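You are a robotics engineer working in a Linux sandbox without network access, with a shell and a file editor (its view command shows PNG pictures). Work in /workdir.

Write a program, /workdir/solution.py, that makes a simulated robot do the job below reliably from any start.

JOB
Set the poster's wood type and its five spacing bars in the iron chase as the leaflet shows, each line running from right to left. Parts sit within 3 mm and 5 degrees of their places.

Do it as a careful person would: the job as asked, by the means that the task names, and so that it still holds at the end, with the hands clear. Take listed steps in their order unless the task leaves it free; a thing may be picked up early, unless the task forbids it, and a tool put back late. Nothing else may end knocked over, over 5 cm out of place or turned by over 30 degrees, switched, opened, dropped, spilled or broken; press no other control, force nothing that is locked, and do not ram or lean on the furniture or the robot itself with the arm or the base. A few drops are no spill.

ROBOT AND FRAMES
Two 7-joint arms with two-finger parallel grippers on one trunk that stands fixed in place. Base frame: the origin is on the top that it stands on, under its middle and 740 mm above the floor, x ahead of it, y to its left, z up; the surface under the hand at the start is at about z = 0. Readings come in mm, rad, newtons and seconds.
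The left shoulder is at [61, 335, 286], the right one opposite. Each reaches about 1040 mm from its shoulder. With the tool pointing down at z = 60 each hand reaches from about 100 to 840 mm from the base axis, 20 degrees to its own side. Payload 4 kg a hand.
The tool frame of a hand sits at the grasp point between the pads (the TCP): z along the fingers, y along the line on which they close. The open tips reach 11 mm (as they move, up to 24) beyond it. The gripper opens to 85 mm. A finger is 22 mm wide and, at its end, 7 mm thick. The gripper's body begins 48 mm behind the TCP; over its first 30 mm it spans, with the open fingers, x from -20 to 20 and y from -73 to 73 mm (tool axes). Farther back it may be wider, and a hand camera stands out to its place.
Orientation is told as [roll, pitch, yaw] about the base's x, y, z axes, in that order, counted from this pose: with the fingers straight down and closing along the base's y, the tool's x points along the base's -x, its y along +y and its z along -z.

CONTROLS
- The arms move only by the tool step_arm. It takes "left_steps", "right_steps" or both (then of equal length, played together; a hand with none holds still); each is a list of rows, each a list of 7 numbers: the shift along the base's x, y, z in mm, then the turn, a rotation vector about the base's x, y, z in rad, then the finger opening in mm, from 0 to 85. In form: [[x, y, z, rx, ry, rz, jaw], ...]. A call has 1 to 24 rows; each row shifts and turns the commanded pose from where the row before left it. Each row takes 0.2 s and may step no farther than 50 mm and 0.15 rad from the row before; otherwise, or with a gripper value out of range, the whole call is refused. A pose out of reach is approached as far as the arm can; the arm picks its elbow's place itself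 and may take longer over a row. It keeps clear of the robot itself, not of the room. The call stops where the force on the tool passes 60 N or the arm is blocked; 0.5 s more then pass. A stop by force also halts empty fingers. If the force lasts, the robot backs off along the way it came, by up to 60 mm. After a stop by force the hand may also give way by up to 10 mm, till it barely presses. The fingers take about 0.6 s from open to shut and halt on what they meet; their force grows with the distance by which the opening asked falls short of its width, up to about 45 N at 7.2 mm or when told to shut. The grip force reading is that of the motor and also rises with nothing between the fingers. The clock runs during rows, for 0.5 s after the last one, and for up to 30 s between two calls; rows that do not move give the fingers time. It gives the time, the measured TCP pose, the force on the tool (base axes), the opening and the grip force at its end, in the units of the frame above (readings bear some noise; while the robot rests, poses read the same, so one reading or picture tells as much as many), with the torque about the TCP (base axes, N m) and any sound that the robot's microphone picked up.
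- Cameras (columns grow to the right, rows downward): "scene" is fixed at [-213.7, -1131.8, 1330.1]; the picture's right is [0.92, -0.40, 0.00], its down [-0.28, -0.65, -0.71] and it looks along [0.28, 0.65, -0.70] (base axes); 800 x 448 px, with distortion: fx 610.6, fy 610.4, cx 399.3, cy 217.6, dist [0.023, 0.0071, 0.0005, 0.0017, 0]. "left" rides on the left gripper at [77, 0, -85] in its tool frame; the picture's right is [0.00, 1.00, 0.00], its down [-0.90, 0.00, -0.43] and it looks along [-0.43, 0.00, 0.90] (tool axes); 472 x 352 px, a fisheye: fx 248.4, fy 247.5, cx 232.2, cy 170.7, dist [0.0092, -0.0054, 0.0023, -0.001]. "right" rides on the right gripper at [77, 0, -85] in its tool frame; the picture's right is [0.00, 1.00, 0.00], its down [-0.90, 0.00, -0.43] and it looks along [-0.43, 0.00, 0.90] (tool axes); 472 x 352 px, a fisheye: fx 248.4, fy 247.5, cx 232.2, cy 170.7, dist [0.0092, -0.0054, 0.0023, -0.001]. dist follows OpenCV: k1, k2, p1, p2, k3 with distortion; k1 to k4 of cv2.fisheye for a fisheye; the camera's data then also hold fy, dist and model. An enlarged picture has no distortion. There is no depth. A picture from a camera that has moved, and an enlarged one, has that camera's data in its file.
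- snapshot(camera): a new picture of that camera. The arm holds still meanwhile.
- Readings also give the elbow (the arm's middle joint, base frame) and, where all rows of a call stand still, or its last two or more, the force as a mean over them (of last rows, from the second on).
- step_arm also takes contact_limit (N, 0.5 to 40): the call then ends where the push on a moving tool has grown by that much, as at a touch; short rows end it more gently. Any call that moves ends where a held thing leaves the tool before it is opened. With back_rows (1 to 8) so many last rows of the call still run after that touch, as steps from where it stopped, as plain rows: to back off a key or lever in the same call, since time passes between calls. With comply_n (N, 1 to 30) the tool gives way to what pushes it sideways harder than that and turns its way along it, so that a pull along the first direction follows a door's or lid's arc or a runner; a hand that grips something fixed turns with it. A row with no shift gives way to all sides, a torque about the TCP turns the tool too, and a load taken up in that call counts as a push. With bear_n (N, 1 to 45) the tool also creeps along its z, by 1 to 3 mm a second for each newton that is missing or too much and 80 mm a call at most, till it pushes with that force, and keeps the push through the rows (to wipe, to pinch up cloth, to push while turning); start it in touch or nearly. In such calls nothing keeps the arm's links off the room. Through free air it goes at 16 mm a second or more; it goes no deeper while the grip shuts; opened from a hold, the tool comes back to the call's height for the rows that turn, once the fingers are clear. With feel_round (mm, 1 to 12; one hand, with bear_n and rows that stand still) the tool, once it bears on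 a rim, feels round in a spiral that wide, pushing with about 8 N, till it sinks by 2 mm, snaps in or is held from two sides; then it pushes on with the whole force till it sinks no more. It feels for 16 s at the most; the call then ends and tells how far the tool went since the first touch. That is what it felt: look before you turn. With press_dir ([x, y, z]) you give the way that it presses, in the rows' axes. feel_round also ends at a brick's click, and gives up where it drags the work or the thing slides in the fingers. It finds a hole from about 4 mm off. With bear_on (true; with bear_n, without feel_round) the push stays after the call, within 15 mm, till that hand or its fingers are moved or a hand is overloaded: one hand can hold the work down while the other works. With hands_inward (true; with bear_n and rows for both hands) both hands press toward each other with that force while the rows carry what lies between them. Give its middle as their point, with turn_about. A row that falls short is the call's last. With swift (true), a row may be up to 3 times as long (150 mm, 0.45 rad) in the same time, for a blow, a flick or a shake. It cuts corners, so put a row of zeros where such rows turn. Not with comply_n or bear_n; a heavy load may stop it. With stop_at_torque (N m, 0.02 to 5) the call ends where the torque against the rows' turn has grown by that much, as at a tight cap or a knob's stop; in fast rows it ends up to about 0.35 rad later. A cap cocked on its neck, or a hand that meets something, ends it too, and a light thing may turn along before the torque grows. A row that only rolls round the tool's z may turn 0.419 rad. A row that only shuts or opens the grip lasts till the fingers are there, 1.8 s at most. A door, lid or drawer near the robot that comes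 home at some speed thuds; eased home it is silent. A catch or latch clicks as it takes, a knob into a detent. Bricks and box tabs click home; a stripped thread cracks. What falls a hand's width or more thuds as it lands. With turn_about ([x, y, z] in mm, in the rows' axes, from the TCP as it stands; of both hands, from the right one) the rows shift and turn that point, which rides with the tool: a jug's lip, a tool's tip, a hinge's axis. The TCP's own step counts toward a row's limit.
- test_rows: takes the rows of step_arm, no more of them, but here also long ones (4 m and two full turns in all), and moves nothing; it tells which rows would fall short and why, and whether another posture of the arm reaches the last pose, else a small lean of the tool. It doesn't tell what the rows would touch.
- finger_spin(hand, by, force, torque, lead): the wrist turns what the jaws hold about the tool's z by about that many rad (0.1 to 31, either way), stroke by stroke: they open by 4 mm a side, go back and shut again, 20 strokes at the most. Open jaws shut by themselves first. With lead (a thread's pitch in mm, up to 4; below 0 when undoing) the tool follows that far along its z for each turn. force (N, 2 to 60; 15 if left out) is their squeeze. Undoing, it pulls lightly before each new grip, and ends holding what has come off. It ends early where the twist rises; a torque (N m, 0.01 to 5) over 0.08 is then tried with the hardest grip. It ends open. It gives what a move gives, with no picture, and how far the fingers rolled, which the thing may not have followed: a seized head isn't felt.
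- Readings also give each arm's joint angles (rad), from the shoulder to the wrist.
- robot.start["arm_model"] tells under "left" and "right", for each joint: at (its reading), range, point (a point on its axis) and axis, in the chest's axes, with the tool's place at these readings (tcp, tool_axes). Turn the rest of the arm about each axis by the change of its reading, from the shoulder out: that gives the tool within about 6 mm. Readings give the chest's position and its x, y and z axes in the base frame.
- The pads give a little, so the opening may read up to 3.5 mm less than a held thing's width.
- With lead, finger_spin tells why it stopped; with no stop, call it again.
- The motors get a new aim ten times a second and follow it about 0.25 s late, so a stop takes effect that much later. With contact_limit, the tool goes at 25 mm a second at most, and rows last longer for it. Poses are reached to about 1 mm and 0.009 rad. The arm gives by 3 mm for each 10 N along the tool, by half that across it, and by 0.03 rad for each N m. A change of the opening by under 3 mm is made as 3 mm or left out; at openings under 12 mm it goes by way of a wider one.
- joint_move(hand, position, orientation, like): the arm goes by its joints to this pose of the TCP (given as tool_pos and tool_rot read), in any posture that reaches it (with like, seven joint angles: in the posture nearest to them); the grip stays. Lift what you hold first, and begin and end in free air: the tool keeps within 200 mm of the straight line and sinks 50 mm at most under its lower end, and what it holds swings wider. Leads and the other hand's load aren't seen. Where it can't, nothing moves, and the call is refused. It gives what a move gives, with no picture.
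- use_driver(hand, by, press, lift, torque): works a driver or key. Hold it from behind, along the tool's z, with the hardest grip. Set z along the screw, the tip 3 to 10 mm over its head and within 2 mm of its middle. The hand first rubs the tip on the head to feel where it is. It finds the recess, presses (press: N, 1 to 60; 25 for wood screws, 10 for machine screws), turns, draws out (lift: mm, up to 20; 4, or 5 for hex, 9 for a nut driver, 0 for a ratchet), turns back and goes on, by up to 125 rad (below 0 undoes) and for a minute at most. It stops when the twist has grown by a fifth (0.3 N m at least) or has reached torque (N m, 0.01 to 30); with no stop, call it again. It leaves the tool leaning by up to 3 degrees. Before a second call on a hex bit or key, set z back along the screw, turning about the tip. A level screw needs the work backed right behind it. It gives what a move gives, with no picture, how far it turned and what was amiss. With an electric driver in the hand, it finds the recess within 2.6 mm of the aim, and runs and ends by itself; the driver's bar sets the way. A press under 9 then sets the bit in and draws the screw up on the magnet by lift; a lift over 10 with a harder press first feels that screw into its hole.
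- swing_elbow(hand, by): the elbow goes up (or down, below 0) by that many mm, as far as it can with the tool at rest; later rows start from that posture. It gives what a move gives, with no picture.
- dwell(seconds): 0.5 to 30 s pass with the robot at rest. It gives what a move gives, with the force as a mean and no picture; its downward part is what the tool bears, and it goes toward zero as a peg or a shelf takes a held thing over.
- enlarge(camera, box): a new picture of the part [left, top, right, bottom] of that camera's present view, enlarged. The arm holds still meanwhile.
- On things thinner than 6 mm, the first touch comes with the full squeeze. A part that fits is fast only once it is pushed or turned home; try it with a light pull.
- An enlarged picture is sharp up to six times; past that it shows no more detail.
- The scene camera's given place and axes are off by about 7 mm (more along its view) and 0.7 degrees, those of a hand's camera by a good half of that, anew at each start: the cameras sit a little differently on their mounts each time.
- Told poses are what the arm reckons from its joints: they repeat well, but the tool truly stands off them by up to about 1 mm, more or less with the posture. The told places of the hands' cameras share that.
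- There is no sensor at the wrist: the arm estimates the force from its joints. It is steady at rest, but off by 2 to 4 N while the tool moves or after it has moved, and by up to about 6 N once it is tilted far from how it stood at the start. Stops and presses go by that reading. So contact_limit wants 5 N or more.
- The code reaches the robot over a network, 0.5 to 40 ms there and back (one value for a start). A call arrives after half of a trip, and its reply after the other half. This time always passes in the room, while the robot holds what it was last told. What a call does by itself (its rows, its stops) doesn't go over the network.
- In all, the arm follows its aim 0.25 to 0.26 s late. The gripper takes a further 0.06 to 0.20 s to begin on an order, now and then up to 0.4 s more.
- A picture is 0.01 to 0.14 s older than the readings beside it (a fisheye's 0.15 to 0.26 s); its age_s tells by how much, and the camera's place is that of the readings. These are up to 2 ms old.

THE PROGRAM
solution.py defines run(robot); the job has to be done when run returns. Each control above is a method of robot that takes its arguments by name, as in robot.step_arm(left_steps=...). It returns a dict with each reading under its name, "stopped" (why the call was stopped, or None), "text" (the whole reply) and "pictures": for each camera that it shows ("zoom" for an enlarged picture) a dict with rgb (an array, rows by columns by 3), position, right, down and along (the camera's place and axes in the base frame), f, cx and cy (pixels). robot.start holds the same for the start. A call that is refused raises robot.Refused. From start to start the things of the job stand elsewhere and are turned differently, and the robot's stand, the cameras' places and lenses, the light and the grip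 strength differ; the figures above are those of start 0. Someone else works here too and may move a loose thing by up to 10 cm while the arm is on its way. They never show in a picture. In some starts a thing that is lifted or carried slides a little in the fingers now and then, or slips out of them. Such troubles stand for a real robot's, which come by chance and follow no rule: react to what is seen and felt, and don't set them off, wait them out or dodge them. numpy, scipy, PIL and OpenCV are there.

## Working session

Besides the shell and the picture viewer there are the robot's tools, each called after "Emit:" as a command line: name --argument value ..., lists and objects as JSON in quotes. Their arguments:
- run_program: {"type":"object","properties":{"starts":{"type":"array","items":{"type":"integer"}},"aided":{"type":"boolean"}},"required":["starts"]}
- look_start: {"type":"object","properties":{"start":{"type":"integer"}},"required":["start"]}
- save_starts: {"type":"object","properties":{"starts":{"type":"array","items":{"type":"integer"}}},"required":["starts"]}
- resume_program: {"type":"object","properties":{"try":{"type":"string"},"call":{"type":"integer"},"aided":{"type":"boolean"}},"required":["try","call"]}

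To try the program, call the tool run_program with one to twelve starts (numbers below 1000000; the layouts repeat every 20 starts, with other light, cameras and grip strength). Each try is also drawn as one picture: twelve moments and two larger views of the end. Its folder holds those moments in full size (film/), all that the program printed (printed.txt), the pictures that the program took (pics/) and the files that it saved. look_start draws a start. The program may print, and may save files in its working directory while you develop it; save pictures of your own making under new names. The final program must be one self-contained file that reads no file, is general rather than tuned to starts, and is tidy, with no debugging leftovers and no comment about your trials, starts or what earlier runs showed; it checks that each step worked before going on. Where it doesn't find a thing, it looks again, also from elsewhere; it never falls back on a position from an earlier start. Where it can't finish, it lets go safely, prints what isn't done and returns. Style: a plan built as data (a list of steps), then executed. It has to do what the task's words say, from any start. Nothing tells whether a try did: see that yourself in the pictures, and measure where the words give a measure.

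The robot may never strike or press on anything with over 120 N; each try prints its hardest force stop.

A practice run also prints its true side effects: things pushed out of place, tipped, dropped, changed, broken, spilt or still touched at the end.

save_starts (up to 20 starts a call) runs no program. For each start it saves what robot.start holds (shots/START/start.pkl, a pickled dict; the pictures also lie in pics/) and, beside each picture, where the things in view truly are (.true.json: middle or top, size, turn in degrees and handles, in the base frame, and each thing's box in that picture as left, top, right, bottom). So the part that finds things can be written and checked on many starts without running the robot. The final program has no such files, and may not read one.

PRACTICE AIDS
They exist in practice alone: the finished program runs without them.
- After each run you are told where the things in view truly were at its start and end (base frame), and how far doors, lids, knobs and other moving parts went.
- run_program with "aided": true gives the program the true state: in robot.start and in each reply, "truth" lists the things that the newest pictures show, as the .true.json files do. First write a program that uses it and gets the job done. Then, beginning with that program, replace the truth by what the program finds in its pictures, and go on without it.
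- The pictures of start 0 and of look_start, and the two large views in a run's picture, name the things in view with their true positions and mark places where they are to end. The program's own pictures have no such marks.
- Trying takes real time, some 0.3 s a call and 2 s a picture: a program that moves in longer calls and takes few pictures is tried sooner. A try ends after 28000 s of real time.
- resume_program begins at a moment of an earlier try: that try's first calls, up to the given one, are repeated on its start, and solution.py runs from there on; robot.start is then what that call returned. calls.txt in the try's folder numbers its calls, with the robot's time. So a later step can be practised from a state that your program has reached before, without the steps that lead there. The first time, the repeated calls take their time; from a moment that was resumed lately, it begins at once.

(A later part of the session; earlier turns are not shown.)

View /tmp/a.png

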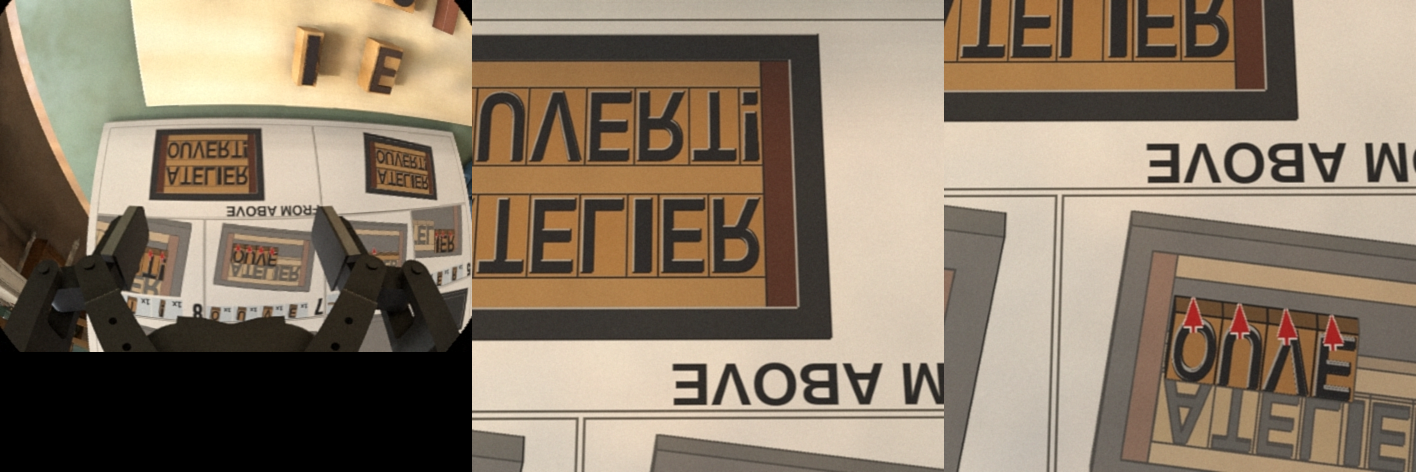

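```bash
cd /workdir
cat > solution.py <<'EOF'
import numpy as np, pickle, time, cv2
from scipy.spatial.transform import Rotation as Rot
D=np.diag([-1.,1,-1])
def reach(o): return np.interp(o,[0,16,30,45,52,65,85],[24,24.3,23.7,21.9,20.6,17.7,11.3])
def run(robot):
    st={'r':robot.start}
    log=[]; mv=[]
    cmd={h:[np.array(robot.start[h+'_tool_pos']),Rot.from_euler('xyz',robot.start[h+'_tool_rot'])] for h in ('left','right')}
    cam={h:robot.start['pictures'][h] for h in cmd}
    jaw={'left':85,'right':85}
    def raw(h,rows,tag='',**kw):
        r=robot.step_arm(**{h+'_steps':[[float(v) for v in q] for q in rows]},**kw); st['r']=r
        for q in rows:
            cmd[h][0]=cmd[h][0]+q[:3]; cmd[h][1]=Rot.from_rotvec(q[3:6])*cmd[h][1]
        e=np.array(r[h+'_tool_pos'])-cmd[h][0]
        if r['stopped']: cmd[h][0][2]=r[h+'_tool_pos'][2]
        mv.append(f"{h} {tag} p={r[h+'_tool_pos']} e={np.round(e,1).tolist()} o={r[h+'_opening']} g={r[h+'_grip_force']} F={r[h+'_ft_force']} q7={r[h+'_joint angles'][6]} el={r[h+'_elbow']} t={r['clock']} {(r['stopped'] or '')[:90]}")
    def move(h,pos,rpy,j=None,step=40,tag='',**kw):
        if j is not None: jaw[h]=j
        p,R0=cmd[h]
        R1=Rot.from_euler('xyz',rpy)
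        d=np.array(pos)-p; w=(R1*R0.inv()).as_rotvec()
        n=int(max(1,np.ceil(np.linalg.norm(d)/step),np.ceil(np.linalg.norm(w)/0.14)))
        rows=[[*(d/n),*(w/n),jaw[h]]]*n+[[0]*6+[jaw[h]]]*(0 if kw else 2)
        while rows:
            raw(h,rows[:24],tag,**kw); rows=rows[24:]
    def pic(h,tag,pts=None):
        r=st['r']
        if pts is None: p=robot.snapshot(camera=h)['pictures'][h]
        else:
            Rt=Rot.from_euler('xyz',r[h+'_tool_rot']).as_matrix()@D
            c=np.array(r[h+'_tool_pos'])+Rt@[77,0,-85]
            Rc=Rt@np.array([[0,1,0],[-.9033,0,-.429],[-.429,0,.9033]]).T
            q=(np.array(pts,float)-c)@Rc
            rr=np.hypot(q[:,0],q[:,1]); th=np.arctan2(rr,q[:,2])
            u=cam[h]['cx']+cam[h]['f']*th*q[:,0]/rr; v=cam[h]['cy']+cam[h]['f']*th*q[:,1]/rr
            box=[int(max(0,u.min())),int(max(0,v.min())),int(min(471,u.max())),int(min(351,v.max()))]
            p=robot.enlarge(camera=h,box=box)['pictures']['zoom']
        log.append(dict(h=h,tag=tag,pic=p,pos=r[h+'_tool_pos'],rot=r[h+'_tool_rot'],op=r[h+'_opening'],q=r[h+'_joint angles']))
    def sq(x,y,z,a,b): return [[x+i*a,y+j*b,z] for i in (-1,0,1) for j in (-1,0,1)]
    def camat(h,c,rpy,j=85):
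        move(h,np.array(c)-Rot.from_euler('xyz',rpy).apply([-77,0,85]),rpy,j)
    Y=-np.pi/2
    ch=sq(260,128,33,95,135)
    park={'left':[330,450,250],'right':[330,-300,250]}
    for h in park: move(h,park[h],[0,0,Y])
    for h,ys in (('left',(380,128)),('right',(-300,-80))):
        for y in ys:
            camat(h,[260,y,380],[0,0.1,-0.3]); pic(h,'survey')
        camat(h,[230,128,300],[0,0,0]); pic(h,'chase',ch)
        camat(h,[290,128,260],[0,0.4,0]); pic(h,'chase',ch)
        camat(h,[260,160,400],[0,0,Y]); pic(h,'chase',ch)
        camat(h,[260,190,300],[0,0,Y]); pic(h,'chase',ch); pic(h,'chase')
        camat(h,[260,100,300],[0,0.4,Y]); pic(h,'chase',ch)
        camat(h,[260,128,200],[0,0,Y]); pic(h,'chase')
        camat(h,[290,128,300],[0,0,-3.0]); pic(h,'chase',ch)
        move(h,[260,128,100],[0,0,Y],45); pic(h,'chase')
        move(h,[260,128,50],[0,0,Y],45)
        move(h,[260,128,30],[0,0,Y],45,step=2,tag='touch',contact_limit=6)
        move(h,[260,128,150],[0,0,Y],85)
        move(h,park[h],[0,0,Y])
    items=[('right','A',250,-285,320,45),('right','I',404,-285,320,90),('right','O',327,-217,320,130),('left','!',404,431,320,170),('left','R',250,363,320,205),('left','long',385,128,220,128)]
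    for h,n,x,y,X,Yy in items:
        w,top,dep=(16,28,10) if n=='long' else (45,33,5.5)
        z=top-dep+reach(w)
        move(h,[x,y,z+60],[0,0,Y],w+18); pic(h,'pre '+n,sq(x,y,top,35,110 if n=='long' else 35))
        move(h,[x,y,z],[0,0,Y],step=20)
        raw(h,[[0]*6+[w-8]]*1,'grip'); jaw[h]=w-8
        move(h,[x,y,z+40],[0,0,Y],step=15,tag='lift')
        X-=15*(n!='long')
        move(h,[X,Yy,z+40],[0,0,Y],tag='carry'); pic(h,'held '+n,sq(X,Yy,top+35,35,100 if n=='long' else 35)); pic(h,'held '+n)
        move(h,[X,Yy,z+10],[0,0,Y],step=15)
        move(h,[X,Yy,z],[0,0,Y],step=2,tag='set',contact_limit=6)
        raw(h,[[0]*6+[w+6]]*1,'open'); jaw[h]=w+6
        move(h,[X,Yy,z+65],[0,0,Y],step=20); pic(h,'post '+n,sq(X,Yy,top,45,110 if n=='long' else 45))
        if n in('O','long'): move(h,park[h],[0,0,Y])
    pickle.dump(log,open('log.pkl','wb'))
    open('mv.txt','w').write('\n'.join(mv))
EOF
```

```text
(no output)
```

Emit:
run_program --starts '[2,0]'

```text
start 2: the program ran to its end; ended at 174 s after 132 calls; force stops 0; side effects: none; picture: runs/007_start2/film.png
truly, at the start (base frame, mm): iron type chase middle [260.0, 128.0, 23.0], turned -90.0 degrees; short spacing bar middle [285.0, 296.0, 20.0], turned -90.0 degrees; short spacing bar middle [285.0, -152.0, 20.0], turned -90.0 degrees; long spacing bar middle [385.0, 128.0, 20.0], turned -90.0 degrees; long spacing bar middle [433.0, 128.0, 20.0], turned -90.0 degrees; long spacing bar middle [180.0, -272.0, 20.0], turned -90.0 degrees; letter a block middle [250.0, -285.0, 24.0], turned -90.0 degrees; letter t block middle [327.0, 431.0, 24.0], turned -90.0 degrees; letter e block middle [327.0, 363.0, 24.0], turned -90.0 degrees; letter l block middle [250.0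, -217.0, 24.0], turned -90.0 degrees; letter i block middle [404.0, -285.0, 24.0], turned -90.0 degrees; letter e block middle [250.0, 431.0, 24.0], turned -90.0 degrees; letter r block middle [250.0, 363.0, 24.0], turned -90.0 degrees; letter o block middle [327.0, -217.0, 24.0], turned -90.0 degrees; letter u block middle [404.0, 363.0, 24.0], turned -90.0 degrees; letter v block middle [250.0, -353.0, 24.0], turned -90.0 degrees
truly, at the end (base frame, mm): iron type chase middle [260.0, 128.0, 23.0], turned -90.0 degrees; short spacing bar middle [285.0, 296.0, 20.0], turned -90.0 degrees; short spacing bar middle [285.0, -152.0, 20.0], turned -90.0 degrees; long spacing bar middle [385.0, 128.0, 20.0], turned -90.0 degrees; long spacing bar middle [433.0, 128.0, 20.0], turned -90.0 degrees; long spacing bar middle [180.0, -272.0, 20.0], turned -90.0 degrees; letter a block middle [250.0, -285.0, 24.0], turned -90.0 degrees; letter t block middle [327.0, 431.0, 24.0], turned -90.0 degrees; letter e block middle [327.0, 363.0, 24.0], turned -90.0 degrees; letter l block middle [250.0, -217.0, 24.0], turned -90.0 degrees; letter i block middle [404.0, -285.0, 24.0], turned -90.0 degrees; letter e block middle [250.0, 431.0, 24.0], turned -90.0 degrees; letter r block middle [250.0, 363.0, 24.0], turned -90.0 degrees; letter o block middle [327.0, -217.0, 24.0], turned -90.0 degrees; letter u block middle [404.0, 363.0, 24.0], turned -90.0 degrees; letter v block middle [250.0, -353.0, 24.0], turned -90.0 degrees

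start 0: the program crashed; ended at 113 s after 85 calls; force stops 0; side effects: none; picture: runs/007_start0/film.png
truly, at the start (base frame, mm): iron type chase middle [260.0, 128.0, 23.0], turned -90.0 degrees; short spacing bar middle [285.0, 296.0, 20.0], turned -90.0 degrees; short spacing bar middle [285.0, -152.0, 20.0], turned -90.0 degrees; long spacing bar middle [385.0, 128.0, 20.0], turned -90.0 degrees; long spacing bar middle [433.0, 128.0, 20.0], turned -90.0 degrees; long spacing bar middle [180.0, -272.0, 20.0], turned -90.0 degrees; letter a block middle [250.0, -285.0, 24.0], turned -90.0 degrees; letter t block middle [327.0, 431.0, 24.0], turned -90.0 degrees; letter e block middle [327.0, 363.0, 24.0], turned -90.0 degrees; letter l block middle [250.0, -217.0, 24.0], turned -90.0 degrees; letter i block middle [404.0, -285.0, 24.0], turned -90.0 degrees; letter e block middle [250.0, 431.0, 24.0], turned -90.0 degrees; letter r block middle [250.0, 363.0, 24.0], turned -90.0 degrees; letter o block middle [327.0, -217.0, 24.0], turned -90.0 degrees; letter u block middle [404.0, 363.0, 24.0], turned -90.0 degrees; letter v block middle [250.0, -353.0, 24.0], turned -90.0 degrees
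truly, at the end (base frame, mm): iron type chase middle [260.0, 128.0, 23.0], turned -90.0 degrees; short spacing bar middle [285.0, 296.0, 20.0], turned -90.0 degrees; short spacing bar middle [285.0, -152.0, 20.0], turned -90.0 degrees; long spacing bar middle [385.0, 128.0, 20.0], turned -90.0 degrees; long spacing bar middle [433.0, 128.0, 20.0], turned -90.0 degrees; long spacing bar middle [180.0, -272.0, 20.0], turned -90.0 degrees; letter a block middle [250.0, -285.0, 24.0], turned -90.0 degrees; letter t block middle [327.0, 431.0, 24.0], turned -90.0 degrees; letter e block middle [327.0, 363.0, 24.0], turned -90.0 degrees; letter l block middle [250.0, -217.0, 24.0], turned -90.0 degrees; letter i block middle [404.0, -285.0, 24.0], turned -90.0 degrees; letter e block middle [250.0, 431.0, 24.0], turned -90.0 degrees; letter r block middle [250.0, 363.0, 24.0], turned -90.0 degrees; letter o block middle [327.0, -217.0, 24.0], turned -90.0 degrees; letter u block middle [404.0, 363.0, 24.0], turned -90.0 degrees; letter v block middle [250.0, -353.0, 24.0], turned -90.0 degrees
Traceback (most recent call last):
  File "solution.py", line 71, in run
    move(h,[X,Yy,z+40],[0,0,Y],tag='carry'); pic(h,'held '+n,sq(X,Yy,top+35,35,100 if n=='long' else 35)); pic(h,'held '+n)
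                                             ~~~^^^^^^^^^^^^^^^^^^^^^^^^^^^^^^^^^^^^^^^^^^^^^^^^^^^^^^^^^
  File "solution.py", line 38, in pic
    p=robot.enlarge(camera=h,box=box)['pictures']['zoom']
      ~~~~~~~~~~~~~^^^^^^^^^^^^^^^^^^
Refused: -20 is not a number from 0 to 352
```

```bash
cd /workdir; ls runs; grep -E "touch|grip|lift|set|open|stopped" runs/007_start2/mv.txt | cut -c1-150 | head -32; python3 -c "
import pickle
from PIL import Image
L=pickle.load(open('runs/008_start0/log.pkl','rb'))
L=[l for l in L if l['tag'][:3] in('pre','hel','pos')]
L=[L[i] for i in (0,1,2,3,13,17,21,23)]
im=Image.new('RGB',(472*4,472*2))
for i,l in enumerate(L):
    im.paste(Image.fromarray(l['pic']['rgb']),((i%4)*472,(i//4)*472))
im.save('/tmp/a.png')"
```

```text
002_start1
003_start2
004_start2
005_start2
006_start2
007_start0
007_start2
left touch p=[259.3, 127.7, 38.7] e=[-0.7, -0.3, 8.7] o=45.2 g=0.3 F=[0.7, 0.5, 1.4] q7=-1.279 el=[117.1, 89.0, 626.0] t=35.5 stopped in row 8 (left h
right touch p=[260.2, 127.6, 38.9] e=[0.2, -0.4, 8.9] o=45.2 g=0.1 F=[-0.9, 0.1, 1.5] q7=0.656 el=[138.1, -42.0, 581.9] t=67.1 stopped in row 8 (right
right grip p=[251.2, -285.9, 111.3] e=[1.2, -0.9, 61.9] o=37.2 g=0.0 F=[0.7, 1.1, 0.5] q7=0.862 el=[146.9, -393.1, 692.8] t=79.7 
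right lift p=[250.6, -285.6, 150.0] e=[0.6, -0.6, 60.6] o=37.2 g=0.2 F=[-0.9, -0.2, -0.6] q7=1.435 el=[68.0, -315.2, 707.1] t=81.9 
right set p=[305.0, 44.2, 109.6] e=[0.0, -0.8, 60.2] o=37.2 g=0.1 F=[-0.5, 1.0, 0.2] q7=1.302 el=[55.1, -28.9, 580.0] t=90.0 
right open p=[305.0, 44.1, 109.5] e=[0.0, -0.9, 60.1] o=51.2 g=0.1 F=[-0.5, 1.1, 0.3] q7=1.302 el=[55.1, -28.9, 580.0] t=90.9 
right grip p=[403.4, -286.4, 108.8] e=[-0.6, -1.4, 59.4] o=37.2 g=0.1 F=[-0.1, 0.9, 0.7] q7=2.169 el=[221.7, -154.1, 632.1] t=98.1 
right lift p=[403.6, -285.7, 149.4] e=[-0.4, -0.7, 60.0] o=37.2 g=0.1 F=[0.1, 0.7, -0.8] q7=2.077 el=[193.1, -163.0, 649.1] t=99.6 
right set p=[304.5, 88.8, 108.4] e=[-0.5, -1.2, 59.0] o=37.2 g=0.0 F=[-0.7, 0.0, 1.2] q7=1.203 el=[54.9, -13.1, 562.9] t=106.0 
right open p=[304.7, 88.9, 108.6] e=[-0.3, -1.1, 59.2] o=51.2 g=0.1 F=[-0.7, 0.0, 1.2] q7=1.203 el=[54.9, -13.1, 562.9] t=107.1 
right grip p=[326.9, -218.7, 108.9] e=[-0.1, -1.7, 59.5] o=37.2 g=0.1 F=[0.1, 0.1, 1.3] q7=1.934 el=[141.0, -143.0, 654.0] t=113.9 
right lift p=[327.2, -218.6, 148.8] e=[0.2, -1.6, 59.4] o=37.2 g=0.1 F=[-1.2, 0.4, 0.2] q7=1.799 el=[110.1, -165.0, 670.1] t=115.4 
right set p=[305.7, 129.3, 108.6] e=[0.7, -0.7, 59.2] o=37.2 g=0.1 F=[-0.1, -0.2, 1.8] q7=1.114 el=[58.8, 1.1, 546.0] t=121.5 
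right open p=[305.7, 129.3, 108.6] e=[0.7, -0.7, 59.2] o=51.2 g=0.1 F=[-0.1, -0.2, 1.8] q7=1.115 el=[58.8, 1.1, 546.0] t=122.4 
left grip p=[403.3, 430.5, 49.9] e=[-0.7, -0.5, 0.5] o=44.9 g=36.0 F=[1.5, -1.2, -0.6] q7=-1.885 el=[249.1, 485.9, 628.1] t=132.9 
left lift p=[403.5, 430.8, 89.4] e=[-0.5, -0.2, 0.0] o=44.9 g=36.0 F=[0.6, -0.8, -0.3] q7=-1.805 el=[216.1, 481.1, 646.9] t=134.5 
left set p=[305.3, 170.0, 54.8] e=[0.3, -0.0, 5.4] o=44.9 g=35.7 F=[0.3, -0.1, 1.4] q7=-3.051 el=[294.0, 329.0, 636.1] t=140.0 stopped in row 5 (left 
left open p=[305.3, 170.0, 54.8] e=[0.3, -0.0, 0.0] o=50.8 g=0.0 F=[0.5, -0.1, 1.3] q7=-3.051 el=[294.0, 329.0, 636.1] t=140.9 
left grip p=[264.5, 320.1, 108.2] e=[14.5, -42.9, 58.8] o=36.7 g=0.1 F=[0.1, -0.9, 0.3] q7=-1.525 el=[131.0, 322.8, 701.0] t=148.7 
left lift p=[264.4, 320.0, 148.9] e=[14.4, -43.0, 59.5] o=36.7 g=0.1 F=[1.1, 0.2, 0.2] q7=-1.494 el=[74.1, 313.9, 706.1] t=150.2 
left set p=[318.9, 162.0, 108.4] e=[13.9, -43.0, 59.0] o=36.7 g=0.0 F=[0.3, -0.8, 0.0] q7=-2.609 el=[233.1, 328.0, 670.1] t=155.4 
left open p=[318.9, 162.0, 108.4] e=[13.9, -43.0, 59.0] o=50.8 g=0.1 F=[0.3, -0.8, 0.0] q7=-2.609 el=[233.1, 328.0, 670.1] t=156.6 
left grip p=[399.6, 84.5, 101.7] e=[14.6, -43.5, 59.4] o=7.7 g=0.1 F=[0.8, -1.4, -0.4] q7=-2.918 el=[351.9, 338.9, 589.0] t=162.5 
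left lift p=[399.5, 85.0, 141.3] e=[14.5, -43.0, 59.0] o=7.7 g=0.0 F=[0.7, 0.3, -0.4] q7=-2.859 el=[332.0, 349.0, 605.9] t=164.1 
left set p=[280.6, 90.0, 130.0] e=[60.6, -38.0, 87.7] o=7.7 g=0.0 F=[-0.1, -1.3, 1.3] q7=-3.068 el=[281.9, 335.1, 642.9] t=167.7 
left open p=[280.6, 90.0, 130.0] e=[60.6, -38.0, 87.7] o=21.6 g=0.1 F=[-0.1, -1.2, 1.5] q7=-3.068 el=[283.0, 334.8, 642.9] t=168.8 Traceback (most recent call last):
  File "<string>", line 4, in <module>
    L=pickle.load(open('runs/008_start0/log.pkl','rb'))
                  ~~~~^^^^^^^^^^^^^^^^^^^^^^^^^^^^^^^^
FileNotFoundError: [Errno 2] No such file or directory: 'runs/008_start0/log.pkl'
```

View /tmp/a.png

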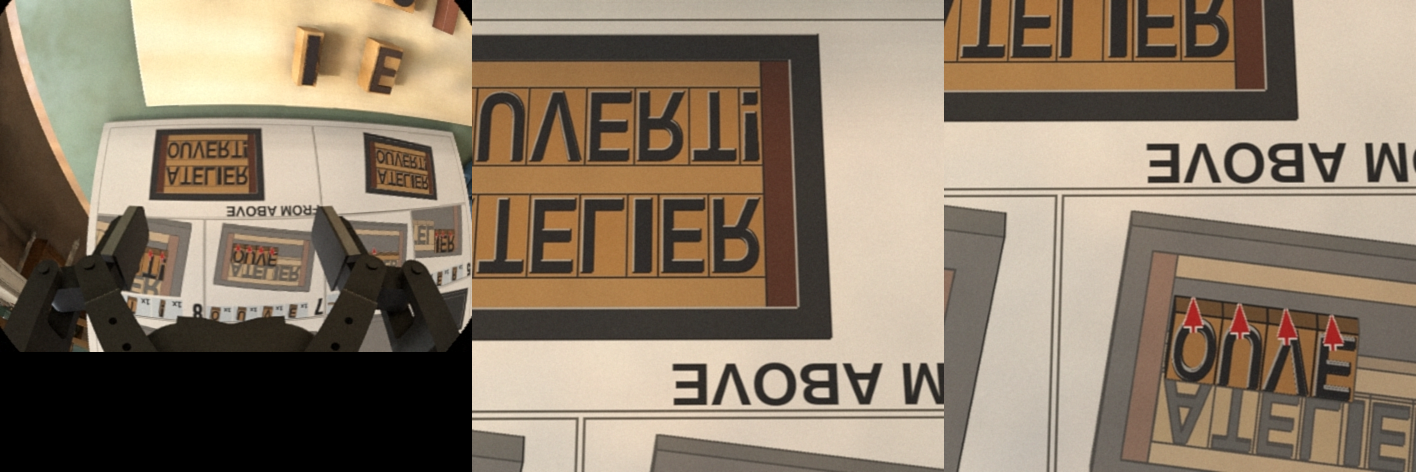

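```bash
cd /workdir; sed -n '1,4p;15,19p;30,36p;64,78p' runs/007_start2/mv.txt | sed 's/ o=.* q7/ q7/' | cut -c1-200
```

```text
left  p=[329.8, 449.9, 250.0] e=[-0.2, -0.1, 0.0] q7=-1.115 el=[76.9, 334.0, 706.1] t=3.4 
right  p=[330.5, -300.6, 250.2] e=[0.5, -0.6, 0.2] q7=1.459 el=[56.0, -337.8, 707.1] t=6.7 
left  p=[325.3, 359.8, 288.2] e=[0.2, -0.1, 0.5] q7=-2.779 el=[61.0, 336.0, 706.9] t=9.6 
left  p=[324.9, 107.6, 287.5] e=[-0.2, -0.3, -0.2] q7=-2.876 el=[44.9, 114.9, 647.0] t=14.5 
left  p=[259.4, 127.9, 150.3] e=[-0.6, -0.1, 0.3] q7=-1.777 el=[39.0, 180.0, 679.0] t=37.1 
left  p=[329.7, 450.4, 250.1] e=[-0.3, 0.4, 0.1] q7=-1.112 el=[77.1, 333.9, 707.1] t=40.1 
right  p=[325.4, -321.1, 288.3] e=[0.3, -1.0, 0.6] q7=2.847 el=[58.9, -337.0, 707.2] t=43.1 
right  p=[325.1, -100.2, 287.7] e=[0.0, -0.1, -0.0] q7=2.232 el=[118.0, -289.1, 701.1] t=45.2 
right  p=[307.2, 127.8, 214.7] e=[0.2, -0.2, -0.3] q7=2.056 el=[173.8, -133.0, 640.0] t=47.6 
right  p=[329.0, -301.2, 249.3] e=[-1.0, -1.2, -0.7] q7=1.438 el=[56.0, -341.9, 706.2] t=72.0 
right  p=[251.0, -285.9, 111.2] e=[1.0, -0.9, 1.8] q7=0.862 el=[146.9, -393.1, 692.8] t=77.8 
right  p=[251.2, -285.9, 111.3] e=[1.2, -0.9, 61.9] q7=0.862 el=[146.9, -393.1, 692.8] t=78.6 
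right grip p=[251.2, -285.9, 111.3] e=[1.2, -0.9, 61.9] q7=0.862 el=[146.9, -393.1, 692.8] t=79.7 
right lift p=[250.6, -285.6, 150.0] e=[0.6, -0.6, 60.6] q7=1.435 el=[68.0, -315.2, 707.1] t=81.9 
right carry p=[304.5, 44.7, 149.8] e=[-0.5, -0.3, 60.4] q7=1.258 el=[45.0, -45.0, 595.0] t=86.7 
right  p=[304.3, 43.8, 119.5] e=[-0.7, -1.2, 60.1] q7=1.292 el=[52.0, -32.9, 584.1] t=88.3 
left  p=[304.8, 169.9, 59.4] e=[-0.2, -0.1, -0.0] q7=-3.033 el=[291.2, 332.0, 637.9] t=138.5 
left set p=[305.3, 170.0, 54.8] e=[0.3, -0.0, 5.4] q7=-3.051 el=[294.0, 329.0, 636.1] t=140.0 stopped in row 5 (left hand): the force on the tool changed by as much as was asked; the c
left open p=[305.3, 170.0, 54.8] e=[0.3, -0.0, 0.0] q7=-3.051 el=[294.0, 329.0, 636.1] t=140.9 
left  p=[304.5, 169.8, 114.5] e=[-0.5, -0.2, 0.1] q7=-2.829 el=[246.1, 367.1, 662.0] t=142.5 
left  p=[263.4, 319.9, 111.4] e=[13.4, -43.1, 2.0] q7=-1.539 el=[122.7, 320.9, 701.9] t=146.8 
left  p=[264.6, 320.2, 108.3] e=[14.6, -42.8, 58.9] q7=-1.524 el=[131.0, 322.8, 701.0] t=147.6 
left grip p=[264.5, 320.1, 108.2] e=[14.5, -42.9, 58.8] q7=-1.525 el=[131.0, 322.8, 701.0] t=148.7 
left lift p=[264.4, 320.0, 148.9] e=[14.4, -43.0, 59.5] q7=-1.494 el=[74.1, 313.9, 706.1] t=150.2 
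left carry p=[319.3, 161.7, 148.2] e=[14.3, -43.3, 58.8] q7=-2.447 el=[190.0, 333.0, 686.1] t=152.1 
left  p=[319.0, 162.2, 118.3] e=[14.0, -42.8, 58.9] q7=-2.578 el=[223.9, 332.1, 674.0] t=153.7 
left set p=[318.9, 162.0, 108.4] e=[13.9, -43.0, 59.0] q7=-2.609 el=[233.1, 328.0, 670.1] t=155.4 
left open p=[318.9, 162.0, 108.4] e=[13.9, -43.0, 59.0] q7=-2.609 el=[233.1, 328.0, 670.1] t=156.6 
left  p=[319.2, 161.9, 173.7] e=[14.2, -43.1, 59.3] q7=-2.459 el=[178.9, 352.1, 688.9] t=158.3 
left  p=[399.8, 84.9, 161.5] e=[14.8, -43.1, 59.2] q7=-2.719 el=[299.0, 333.9, 632.0] t=159.8 
left  p=[399.6, 84.5, 101.7] e=[14.6, -43.5, 59.4] q7=-2.918 el=[351.9, 338.9, 589.0] t=161.4 
```

```bash
cd /workdir
python3 -c "
import pickle
from PIL import Image
L=pickle.load(open('runs/007_start2/log.pkl','rb'))
print([(i,l['tag']) for i,l in enumerate(L)][:12])
S=[l for l in L if l['tag'] in('pre !','held !','post !')]
im=Image.new('RGB',(472*4,472))
for i,l in enumerate(S):
    im.paste(Image.fromarray(l['pic']['rgb']),((i%4)*472,(i//4)*472))
im.save('/tmp/a.png')
import numpy as np
from scipy.spatial.transform import Rotation as Rot
for l in L[::9]:
    Rt=Rot.from_euler('xyz',l['rot']).as_matrix()@np.diag([-1.,1,-1]); p=l['pic']
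    print(l['h'],np.round(Rt.T@(p['position']-np.array(l['pos'])),1),np.round(Rt.T@p['along'],4),np.round(Rt.T@p['right'],4))
"
```

```text
[(0, 'survey'), (1, 'survey'), (2, 'chase'), (3, 'chase'), (4, 'chase'), (5, 'chase'), (6, 'chase'), (7, 'chase'), (8, 'chase'), (9, 'chase'), (10, 'chase'), (11, 'survey')]
left [ 78.1  -0.5 -85.1] [-4.298e-01 -4.000e-04  9.030e-01] [-1.5e-03  1.0e+00 -4.0e-04]
left [ 75.5   0.1 -85. ] [-4.316e-01 -4.000e-04  9.020e-01] [-7.e-04  1.e+00  1.e-04]
right [ 76.9   0.2 -85.8] [-4.298e-01 -2.000e-04  9.029e-01] [-1.1e-03  1.0e+00 -3.0e-04]
right [ 76.7  -0.2 -85.8] [-4.288e-01 -5.000e-04  9.033e-01] [-5.0000e-04  1.0001e+00  3.0000e-04]
left [ 76.5  -0.9 -85.3] [-0.4296 -0.0028  0.903 ] [-0.0019  1.      0.0022]
left [ 76.6  -1.3 -85.1] [-0.43   -0.0015  0.9029] [-1.0e-04  1.0e+00  1.5e-03]
```

View /tmp/a.png

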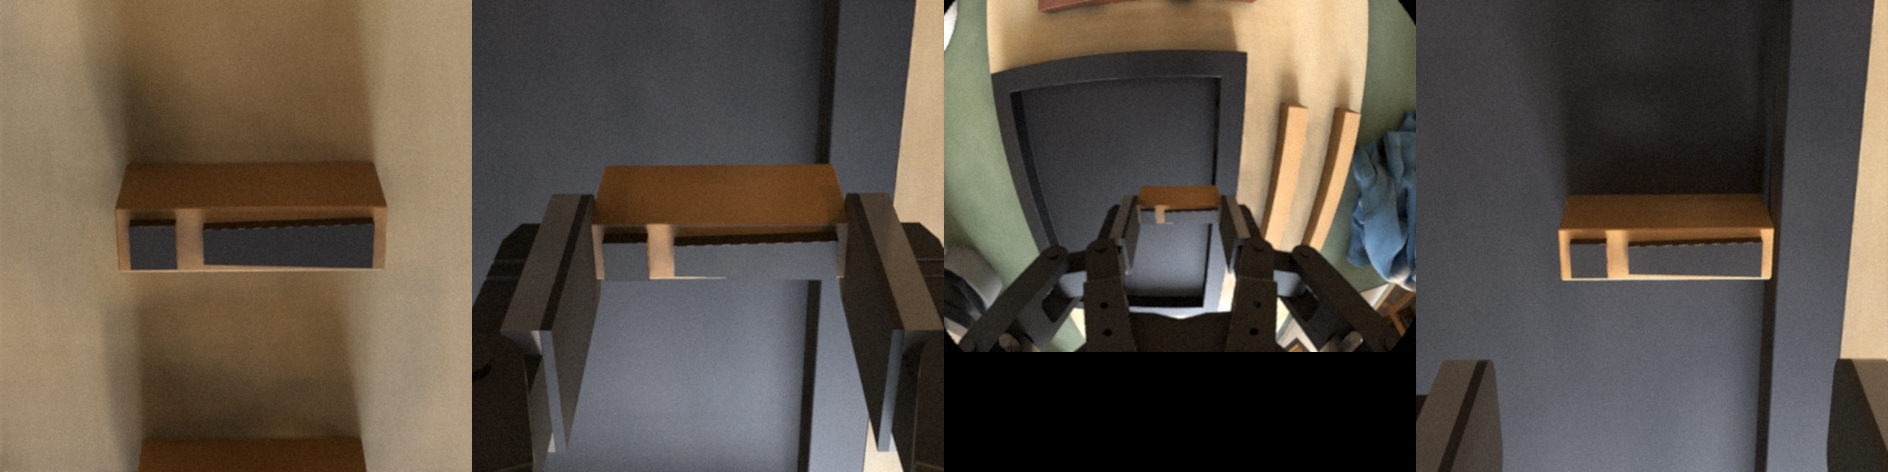

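```bash
cd /workdir; cat > solution.py <<'EOF'
import numpy as np, pickle
from scipy.spatial.transform import Rotation as Rot
def run(robot):
    log=[]
    h='right'
    cmd=[np.array(robot.start[h+'_tool_pos']),Rot.from_euler('xyz',robot.start[h+'_tool_rot'])]
    def raw(rows,pic=True,**kw):
        r=robot.step_arm(**{h+'_steps':[[float(v) for v in q] for q in rows]},**kw)
        for q in rows:
            cmd[0]=cmd[0]+q[:3]; cmd[1]=Rot.from_rotvec(q[3:6])*cmd[1]
        if pic:
            p=robot.enlarge(camera=h,box=[182,121,282,221])['pictures']['zoom']
            log.append(dict(pic=p,pos=r[h+'_tool_pos'],rot=r[h+'_tool_rot'],q=r[h+'_joint angles'],cmd=cmd[0].copy(),row=rows[0],text=r['text']))
    Z=[0,0,0,0,0,0,85]
    d=np.array([327,-217,115])-cmd[0]
    raw([[*(d/12),0,0,-np.pi/24,85]]*12+[Z]*3)
    raw([Z]*3)
    for i in range(6): raw([[0.3,0,0,0,0,0,85],Z])
    for i in range(4): raw([[-0.3,0,0,0,0,0,85],Z])
    for i in range(4): raw([[0,0.3,0,0,0,0,85],Z])
    for a in ([30,0,0],[-30,0,0],[0,30,0],[0,-30,0],[0,0,30],[0,0,-30],[0,0,30],[0,0,30]):
        raw([[*a,0,0,0,85]],False)
        raw([[*(-np.array(a)),0,0,0,85],Z,Z])
    for a in ([0,40,10],[0,40,10]):
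        raw([[*a,0,0,0,85]]*8,False)
        raw([[*(-np.array(a)),0,0,0,85]]*8+[Z,Z])
        raw([Z]*3)
    pickle.dump(log,open('log.pkl','wb'))
EOF
```

```text
(no output)
```

Emit:
run_program --starts '[2]'

```text
start 2: the program ran to its end; ended at 47 s after 66 calls; force stops 0; side effects: none; picture: runs/008_start2/film.png
truly, at the start (base frame, mm): iron type chase middle [260.0, 128.0, 23.0], turned -90.0 degrees; short spacing bar middle [285.0, 296.0, 20.0], turned -90.0 degrees; short spacing bar middle [285.0, -152.0, 20.0], turned -90.0 degrees; long spacing bar middle [385.0, 128.0, 20.0], turned -90.0 degrees; long spacing bar middle [433.0, 128.0, 20.0], turned -90.0 degrees; long spacing bar middle [180.0, -272.0, 20.0], turned -90.0 degrees; letter a block middle [250.0, -285.0, 24.0], turned -90.0 degrees; letter t block middle [327.0, 431.0, 24.0], turned -90.0 degrees; letter e block middle [327.0, 363.0, 24.0], turned -90.0 degrees; letter l block middle [250.0, -217.0, 24.0], turned -90.0 degrees; letter i block middle [404.0, -285.0, 24.0], turned -90.0 degrees; letter e block middle [250.0, 431.0, 24.0], turned -90.0 degrees; letter r block middle [250.0, 363.0, 24.0], turned -90.0 degrees; letter o block middle [327.0, -217.0, 24.0], turned -90.0 degrees; letter u block middle [404.0, 363.0, 24.0], turned -90.0 degrees; letter v block middle [250.0, -353.0, 24.0], turned -90.0 degrees
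truly, at the end (base frame, mm): iron type chase middle [260.0, 128.0, 23.0], turned -90.0 degrees; short spacing bar middle [285.0, 296.0, 20.0], turned -90.0 degrees; short spacing bar middle [285.0, -152.0, 20.0], turned -90.0 degrees; long spacing bar middle [385.0, 128.0, 20.0], turned -90.0 degrees; long spacing bar middle [433.0, 128.0, 20.0], turned -90.0 degrees; long spacing bar middle [180.0, -272.0, 20.0], turned -90.0 degrees; letter a block middle [250.0, -285.0, 24.0], turned -90.0 degrees; letter t block middle [327.0, 431.0, 24.0], turned -90.0 degrees; letter e block middle [327.0, 363.0, 24.0], turned -90.0 degrees; letter l block middle [250.0, -217.0, 24.0], turned -90.0 degrees; letter i block middle [404.0, -285.0, 24.0], turned -90.0 degrees; letter e block middle [250.0, 431.0, 24.0], turned -90.0 degrees; letter r block middle [250.0, 363.0, 24.0], turned -90.0 degrees; letter o block middle [327.0, -217.0, 24.0], turned -90.0 degrees; letter u block middle [404.0, 363.0, 24.0], turned -90.0 degrees; letter v block middle [250.0, -353.0, 24.0], turned -90.0 degrees
```

```bash
cd /workdir; python3 -c "
import pickle,cv2,numpy as np
L=pickle.load(open('runs/008_start2/log.pkl','rb'))
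def g(l):
    p=l['pic']; M=np.array([[L[1]['pic']['f']/p['f'],0,0],[0,L[1]['pic']['f']/p['f'],0]]); M[0,2]=L[1]['pic']['cx']-M[0,0]*p['cx']; M[1,2]=L[1]['pic']['cy']-M[0,0]*p['cy']
    return cv2.warpAffine(p['rgb'][...,0].astype(np.float32),M,(472,472))
ref=g(L[1]); m=cv2.dilate(((ref<90)).astype(np.uint8),np.ones((9,9))); m[:100]=0;m[370:]=0;m[:,:60]=0;m[:,410:]=0
s=183/L[1]['pic']['f']
np.set_printoptions(suppress=True,precision=2,floatmode='fixed',sign=' ')
print('row | seen x,y(+z part) rot | cmd | tool read | cam told')
for l in L:
    W=np.eye(2,3,dtype=np.float32)
    cc,W=cv2.findTransformECC(ref,g(l),W,cv2.MOTION_EUCLIDEAN,(3,100,1e-6),m,5)
    d=(W@[236,236,1]-236)*s
    print(np.array(l['row'][:3],float).round(1).tolist(),np.array([-d[0],d[1]/0.9,W[1,0]*1000]),l['cmd']-L[1]['cmd'],np.array(l['pos'])-L[1]['pos'],l['pic']['position']-L[1]['pic']['position'])
"
```

```text
row | seen x,y(+z part) rot | cmd | tool read | cam told
[-4.1, -19.3, -11.5] [ 0.05 -0.10  2.83] [ 0.00  0.00  0.00] [ 0.00  0.00  0.00] [ 0.00 -0.10  0.00]
[0.0, 0.0, 0.0] [-0.00  0.00 -0.00] [ 0.00  0.00  0.00] [ 0.00  0.00  0.00] [ 0.00  0.00  0.00]
[0.3, 0.0, 0.0] [-0.02 -0.01 -0.08] [ 0.30  0.00  0.00] [ 0.00  0.00  0.00] [ 0.00  0.00  0.00]
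[0.3, 0.0, 0.0] [ 0.73  0.80 -1.40] [ 0.60  0.00  0.00] [ 0.90  0.70  0.30] [ 0.60  0.90  0.00]
[0.3, 0.0, 0.0] [ 0.74  0.77 -1.30] [ 0.90  0.00  0.00] [ 0.90  0.60  0.30] [ 0.60  0.90  0.00]
[0.3, 0.0, 0.0] [ 0.74  0.77 -1.44] [ 1.20  0.00  0.00] [ 0.90  0.60  0.30] [ 0.60  0.90  0.00]
[0.3, 0.0, 0.0] [ 1.42  0.10  1.30] [ 1.50  0.00  0.00] [ 1.70  0.10  0.00] [ 1.30 -0.10  0.20]
[0.3, 0.0, 0.0] [ 1.42  0.08  3.19] [ 1.80  0.00  0.00] [ 1.70  0.10  0.00] [ 1.30 -0.10  0.20]
[-0.3, 0.0, 0.0] [ 1.38  0.03  0.37] [ 1.50  0.00  0.00] [ 1.70  0.10  0.00] [ 1.20 -0.10  0.20]
[-0.3, 0.0, 0.0] [ 1.38  0.00  0.96] [ 1.20  0.00  0.00] [ 1.70  0.10  0.00] [ 1.30 -0.10  0.20]
[-0.3, 0.0, 0.0] [ 0.60  0.79 -2.09] [ 0.90  0.00  0.00] [ 0.80  0.80  0.20] [ 0.50  0.80  0.10]
[-0.3, 0.0, 0.0] [ 0.69  0.81 -1.14] [ 0.60  0.00  0.00] [ 0.90  0.80  0.20] [ 0.50  0.80  0.10]
[0.0, 0.3, 0.0] [ 0.68  0.78 -7.19] [ 0.60  0.30  0.00] [ 0.80  0.80  0.20] [ 0.50  0.80  0.00]
[0.0, 0.3, 0.0] [ 0.72  0.81  2.02] [ 0.60  0.60  0.00] [ 0.80  0.80  0.20] [ 0.50  0.80  0.00]
[0.0, 0.3, 0.0] [ 0.67  0.79 -2.07] [ 0.60  0.90  0.00] [ 0.80  0.80  0.20] [ 0.50  0.80  0.00]
[0.0, 0.3, 0.0] [ 0.69  2.27  2.32] [ 0.60  1.20  0.00] [ 0.90  2.20 -0.10] [ 0.60  2.50 -0.10]
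[-30.0, 0.0, 0.0] [ 0.43  1.50 -1.42] [ 0.60  1.20  0.00] [ 0.70  1.40  0.40] [ 0.50  1.70  0.00]
[30.0, 0.0, 0.0] [ 0.44  1.68  0.94] [ 0.60  1.20  0.00] [ 0.60  1.60  0.00] [ 0.50  1.80 -0.30]
[0.0, -30.0, 0.0] [ 0.54  1.56 -1.03] [ 0.60  1.20  0.00] [ 0.80  1.50 -0.10] [ 0.60  1.60 -0.10]
[0.0, 30.0, 0.0] [ 0.10  2.23  0.65] [ 0.60  1.20  0.00] [ 0.40  1.90 -0.30] [ 0.10  1.90 -0.30]
[0.0, 0.0, -30.0] [ 0.71  1.03  2.64] [ 0.60  1.20  0.00] [ 1.00  0.90  0.30] [ 0.70  1.20  0.30]
[0.0, 0.0, 30.0] [ 0.38  1.43 -2.24] [ 0.60  1.20  0.00] [ 0.50  1.50  0.10] [ 0.40  1.50  0.20]
[0.0, 0.0, -30.0] [ 0.66  1.92  2.50] [ 0.60  1.20  0.00] [ 1.00  1.60 -0.10] [ 0.60  1.70 -0.20]
[0.0, 0.0, -30.0] [ 0.75  1.19  0.16] [ 0.60  1.20  0.00] [ 1.10  1.10  0.00] [ 0.60  1.20 -0.30]
[0.0, -40.0, -10.0] [ 0.26  1.65  1.43] [ 0.60  1.20  0.00] [ 0.90  1.30  0.40] [ 1.20  1.20  0.30]
[0.0, 0.0, 0.0] [ 0.39  2.02  3.25] [ 0.60  1.20  0.00] [ 1.00  1.50  0.30] [ 1.30  1.40  0.20]
[0.0, -40.0, -10.0] [ 0.48  1.85  3.91] [ 0.60  1.20  0.00] [ 1.10  1.40  0.00] [ 1.40  1.20  0.00]
[0.0, 0.0, 0.0] [ 0.46  1.77  2.84] [ 0.60  1.20  0.00] [ 1.10  1.30  0.00] [ 1.40  1.10  0.00]
```

```bash
cd /workdir
mkdir -p src dev; cat > dev/glyphs.py <<'EOF'
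import pickle,cv2,numpy as np
L=pickle.load(open('runs/004_start2/log.pkl','rb'))
z=[l for l in L if l['box']==[182,121,282,221]]
names={'V':0,'A':1,'L':2,'R':3,'T':4,'O':5,'I':6,'E':7,'!':12,'U':13}
W={'A':34,'T':27,'E':26,'L':25,'I':16,'R':29,'O':30,'U':28,'V':31,'!':12}
out={}
for n,j in names.items():
    p=z[j]['pic']; im=p['rgb'].astype(np.float32)
    warm=cv2.GaussianBlur((im[...,0]-im[...,2])/(im[...,0]+im[...,2]+10),(0,0),0.8)
    li=cv2.GaussianBlur(np.log(im+10),(0,0),0.7)
    K=4
    big=cv2.resize(warm,None,fx=K,fy=K,interpolation=cv2.INTER_CUBIC)
    m=(big<0.13).astype(np.uint8); m[:40*K]=0;m[390*K:]=0;m[:,:100*K]=0;m[:,370*K:]=0
    m=cv2.morphologyEx(m,cv2.MORPH_OPEN,np.ones((9,9)))
    dark=cv2.resize(im[...,0],None,fx=K,fy=K)<110
    nl,lab,st,_=cv2.connectedComponentsWithStats(m)
    m=np.isin(lab,[i for i in range(1,nl) if st[i,4]>20000 and dark[lab==i].mean()>.8]).astype(np.uint8)
    ys,xs=np.nonzero(m); x0,x1,y0,y1=(xs.min())/K-.5,(xs.max()+1)/K-.5,ys.min()/K-.5,(ys.max()+1)/K-.5
    # block edges
    def edge(prof,c,sg):
        g=np.linalg.norm(np.gradient(prof,axis=0),axis=1); a=int(c+sg*5); b=int(c+sg*30); a,b=min(a,b),max(a,b)
        w=np.gradient(prof[:,0]-prof[:,2])*(-sg)
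        i=a+np.argmax(w[a:b]); return i+0.5*(w[i-1]-w[i+1])/(w[i-1]-2*w[i]+w[i+1])
    cy,cx=int((y0+y1)/2),int((x0+x1)/2)
    px=li[cy-100:cy+100].mean(0); py=li[:,cx-25:cx+25].mean(1)
    bx0,bx1,by0,by1=edge(px,x0,-1),edge(px,x1,1),edge(py,y0,-1),edge(py,y1,1)
    d=45*p['f']/(by1-by0); s=(d-3)/p['f']; sb=d/p['f']
    gc=np.array([((x0+x1)/2-p['cx'])*s,((y0+y1)/2-p['cy'])*s]); bc=np.array([((bx0+bx1)/2-p['cx'])*sb,((by0+by1)/2-p['cy'])*sb])
    print(n,'d %.1f blockw %.2f glyph %.2f x %.2f  off'%(d,(bx1-bx0)*sb,(x1-x0)*s,(y1-y0)*s),(gc-bc).round(2))
    cs,hi=cv2.findContours(m,cv2.RETR_CCOMP,cv2.CHAIN_APPROX_NONE)
    P=[]
    for c in cs:
        if cv2.contourArea(c)<3000: continue
        q=(c[:,0]+.5)/K-.5
        q=(q-[(x0+x1)/2,(y0+y1)/2])*s
        q=np.c_[-q[:,0],q[:,1]]
        P.append(q)
    out[n]=P
    for q in P:
        a=cv2.approxPolyDP(q.astype(np.float32),0.22,True)[:,0]
        print('   ',' '.join('%.1f,%.1f'%tuple(v) for v in a))
pickle.dump(out,open('dev/glyph_raw.pkl','wb'))
EOF
python3 dev/glyphs.py
```

```text
V d 159.0 blockw 30.64 glyph 26.36 x 39.72  off [-0.2   0.02]
    -2.8,-19.8 2.7,-19.6 12.7,17.5 13.1,19.7 7.8,19.8 7.3,19.3 -0.1,-12.6 -7.5,19.5 -8.5,19.8 -13.2,19.6 -4.0,-16.1
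A d 157.9 blockw 33.63 glyph 29.19 x 39.71  off [-0.16 -0.03]
    14.5,-19.8 14.2,-18.0 3.8,19.4 3.4,19.8 -3.3,19.8 -4.0,18.8 -14.6,-19.6 -8.9,-19.6 -6.0,-9.7 -1.3,-9.5 5.8,-9.8 8.8,-19.7
    -4.1,-3.7 -4.5,-3.4 0.1,13.5 4.4,-3.3 3.4,-3.6
L d 157.6 blockw 24.66 glyph 20.85 x 39.67  off [-0.15  0.  ]
    -10.2,-19.6 10.2,-19.7 10.3,19.7 5.1,19.8 4.8,19.3 4.8,-13.4 4.4,-13.7 -10.2,-13.7
R d 158.7 blockw 28.68 glyph 24.50 x 39.79  off [-0.3  -0.02]
    11.9,-19.8 12.2,-17.0 12.2,19.7 -1.1,19.9 -3.7,19.6 -6.1,18.8 -8.4,17.2 -10.2,14.1 -11.0,11.2 -11.1,7.1 -10.4,3.0 -9.5,0.8 -8.4,-0.9 -5.4,-3.4 -12.2,-19.6 -6.5,-19.6 -0.5,-5.5 0.1,-4.7 6.7,-4.9 6.9,-19.7
    6.7,1.8 -0.9,1.5 -2.8,1.8 -4.0,2.6 -5.4,4.7 -5.8,7.0 -5.5,10.3 -4.4,12.4 -3.0,13.3 -1.2,13.8 6.6,13.6
T d 158.4 blockw 26.69 glyph 22.81 x 39.72  off [-0.15  0.04]
    -2.3,-19.8 2.3,-19.8 2.7,-19.4 2.8,13.5 3.3,13.8 11.3,13.8 11.3,19.7 -10.7,19.8 -11.3,19.6 -11.2,13.9 -2.7,13.5 -2.6,-18.8
O d 157.1 blockw 29.52 glyph 25.71 x 39.52  off [-0.13  0.03]
    0.9,-19.7 4.1,-19.1 6.4,-17.7 8.1,-16.2 10.0,-13.5 11.3,-10.4 12.2,-7.2 12.7,-3.8 12.8,1.8 11.8,9.3 10.5,12.7 9.0,15.2 7.2,17.2 4.6,18.9 2.1,19.6 -0.7,19.7 -3.3,19.3 -6.2,18.1 -7.8,16.9 -9.7,14.3 -11.4,10.7 -12.1,8.3 -12.7,3.9 -12.8,-2.1 -11.6,-9.3 -10.1,-13.1 -7.5,-16.8 -5.0,-18.7 -1.6,-19.7
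    0.6,-13.8 -2.7,-13.3 -5.0,-11.3 -6.9,-7.2 -7.8,-1.7 -7.5,4.7 -6.1,9.4 -4.5,12.0 -1.9,13.5 -0.1,13.8 3.0,13.0 4.3,12.2 5.3,10.9 7.0,7.0 7.7,2.4 7.5,-4.7 6.2,-9.0 3.9,-12.4 2.4,-13.3
I d 157.8 blockw 15.52 glyph 8.77 x 39.69  off [-0.04  0.02]
    4.1,-19.8 4.3,-19.4 4.3,19.7 -4.0,19.8 -4.4,18.5 -4.3,-19.3 -4.1,-19.7
E d 157.8 blockw 25.68 glyph 21.98 x 39.87  off [-0.19  0.02]
    10.5,-19.9 10.9,19.6 -9.8,19.8 -9.8,13.8 4.8,13.8 5.7,13.4 5.4,3.5 -8.7,3.2 -8.9,-2.3 -8.6,-2.7 5.4,-3.0 5.6,-4.8 5.4,-13.5 4.8,-13.8 -10.9,-13.8 -10.9,-19.6
! d 232.1 blockw 16.63 glyph 10.77 x 38.52  off [-0.5   0.45]
    -4.0,-1.8 3.9,-1.4 4.0,6.8 4.3,7.4 4.0,13.2 4.3,13.9 3.9,15.6 4.2,17.8 3.6,17.9 3.5,17.4 2.8,17.2 1.1,17.2 1.0,17.6 0.4,17.6 0.5,18.4 -0.2,18.5 -0.0,19.2 -0.7,19.2 -0.9,17.7 -0.4,17.3 0.8,17.0 -0.2,16.7 0.1,15.0 0.7,14.7 1.3,16.6 2.6,16.3 1.9,15.1 1.1,15.1 0.7,14.3 -0.6,13.9 -0.8,14.1 -0.3,14.2 -0.4,14.8 -1.0,15.1 -1.0,15.6 -1.5,15.7 -1.7,14.9 -2.2,14.8 -2.3,14.0 -2.7,14.1 -2.8,15.0 -3.3,15.0 -3.6,14.0 -4.6,13.9 -4.5,12.4 -3.9,12.3 -3.9,13.1 -3.3,12.9 -3.5,11.7 -4.0,12.1 -4.5,12.0 -4.3,11.2 -4.8,10.8 -4.5,0.2
    -5.0,-18.9 -3.3,-19.2 5.3,-19.0 5.2,-9.0 2.9,-8.8 -5.2,-9.1 -5.4,-14.6
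U d 161.8 blockw 27.55 glyph 23.51 x 39.56  off [-0.3  -0.02]
    -5.4,-18.4 -1.1,-19.7 2.2,-19.6 4.3,-19.1 6.4,-18.2 7.9,-16.9 10.1,-13.6 11.1,-10.9 11.7,-6.7 11.4,19.7 6.5,19.6 6.5,-5.3 5.6,-9.9 4.8,-11.5 3.7,-12.6 1.8,-13.6 -0.5,-13.8 -2.2,-13.4 -3.9,-12.5 -5.6,-9.9 -6.4,-7.3 -6.8,0.6 -7.4,0.2 -8.4,0.9 -9.1,-0.2 -9.5,1.6 -10.0,1.8 -10.2,1.2 -9.8,0.8 -10.7,0.3 -10.4,-0.4 -11.6,-0.6 -11.7,-1.3 -11.3,-1.7 -11.6,-2.5 -11.7,-5.9 -11.4,-8.8 -10.6,-12.0 -9.3,-14.7 -8.1,-16.3
```

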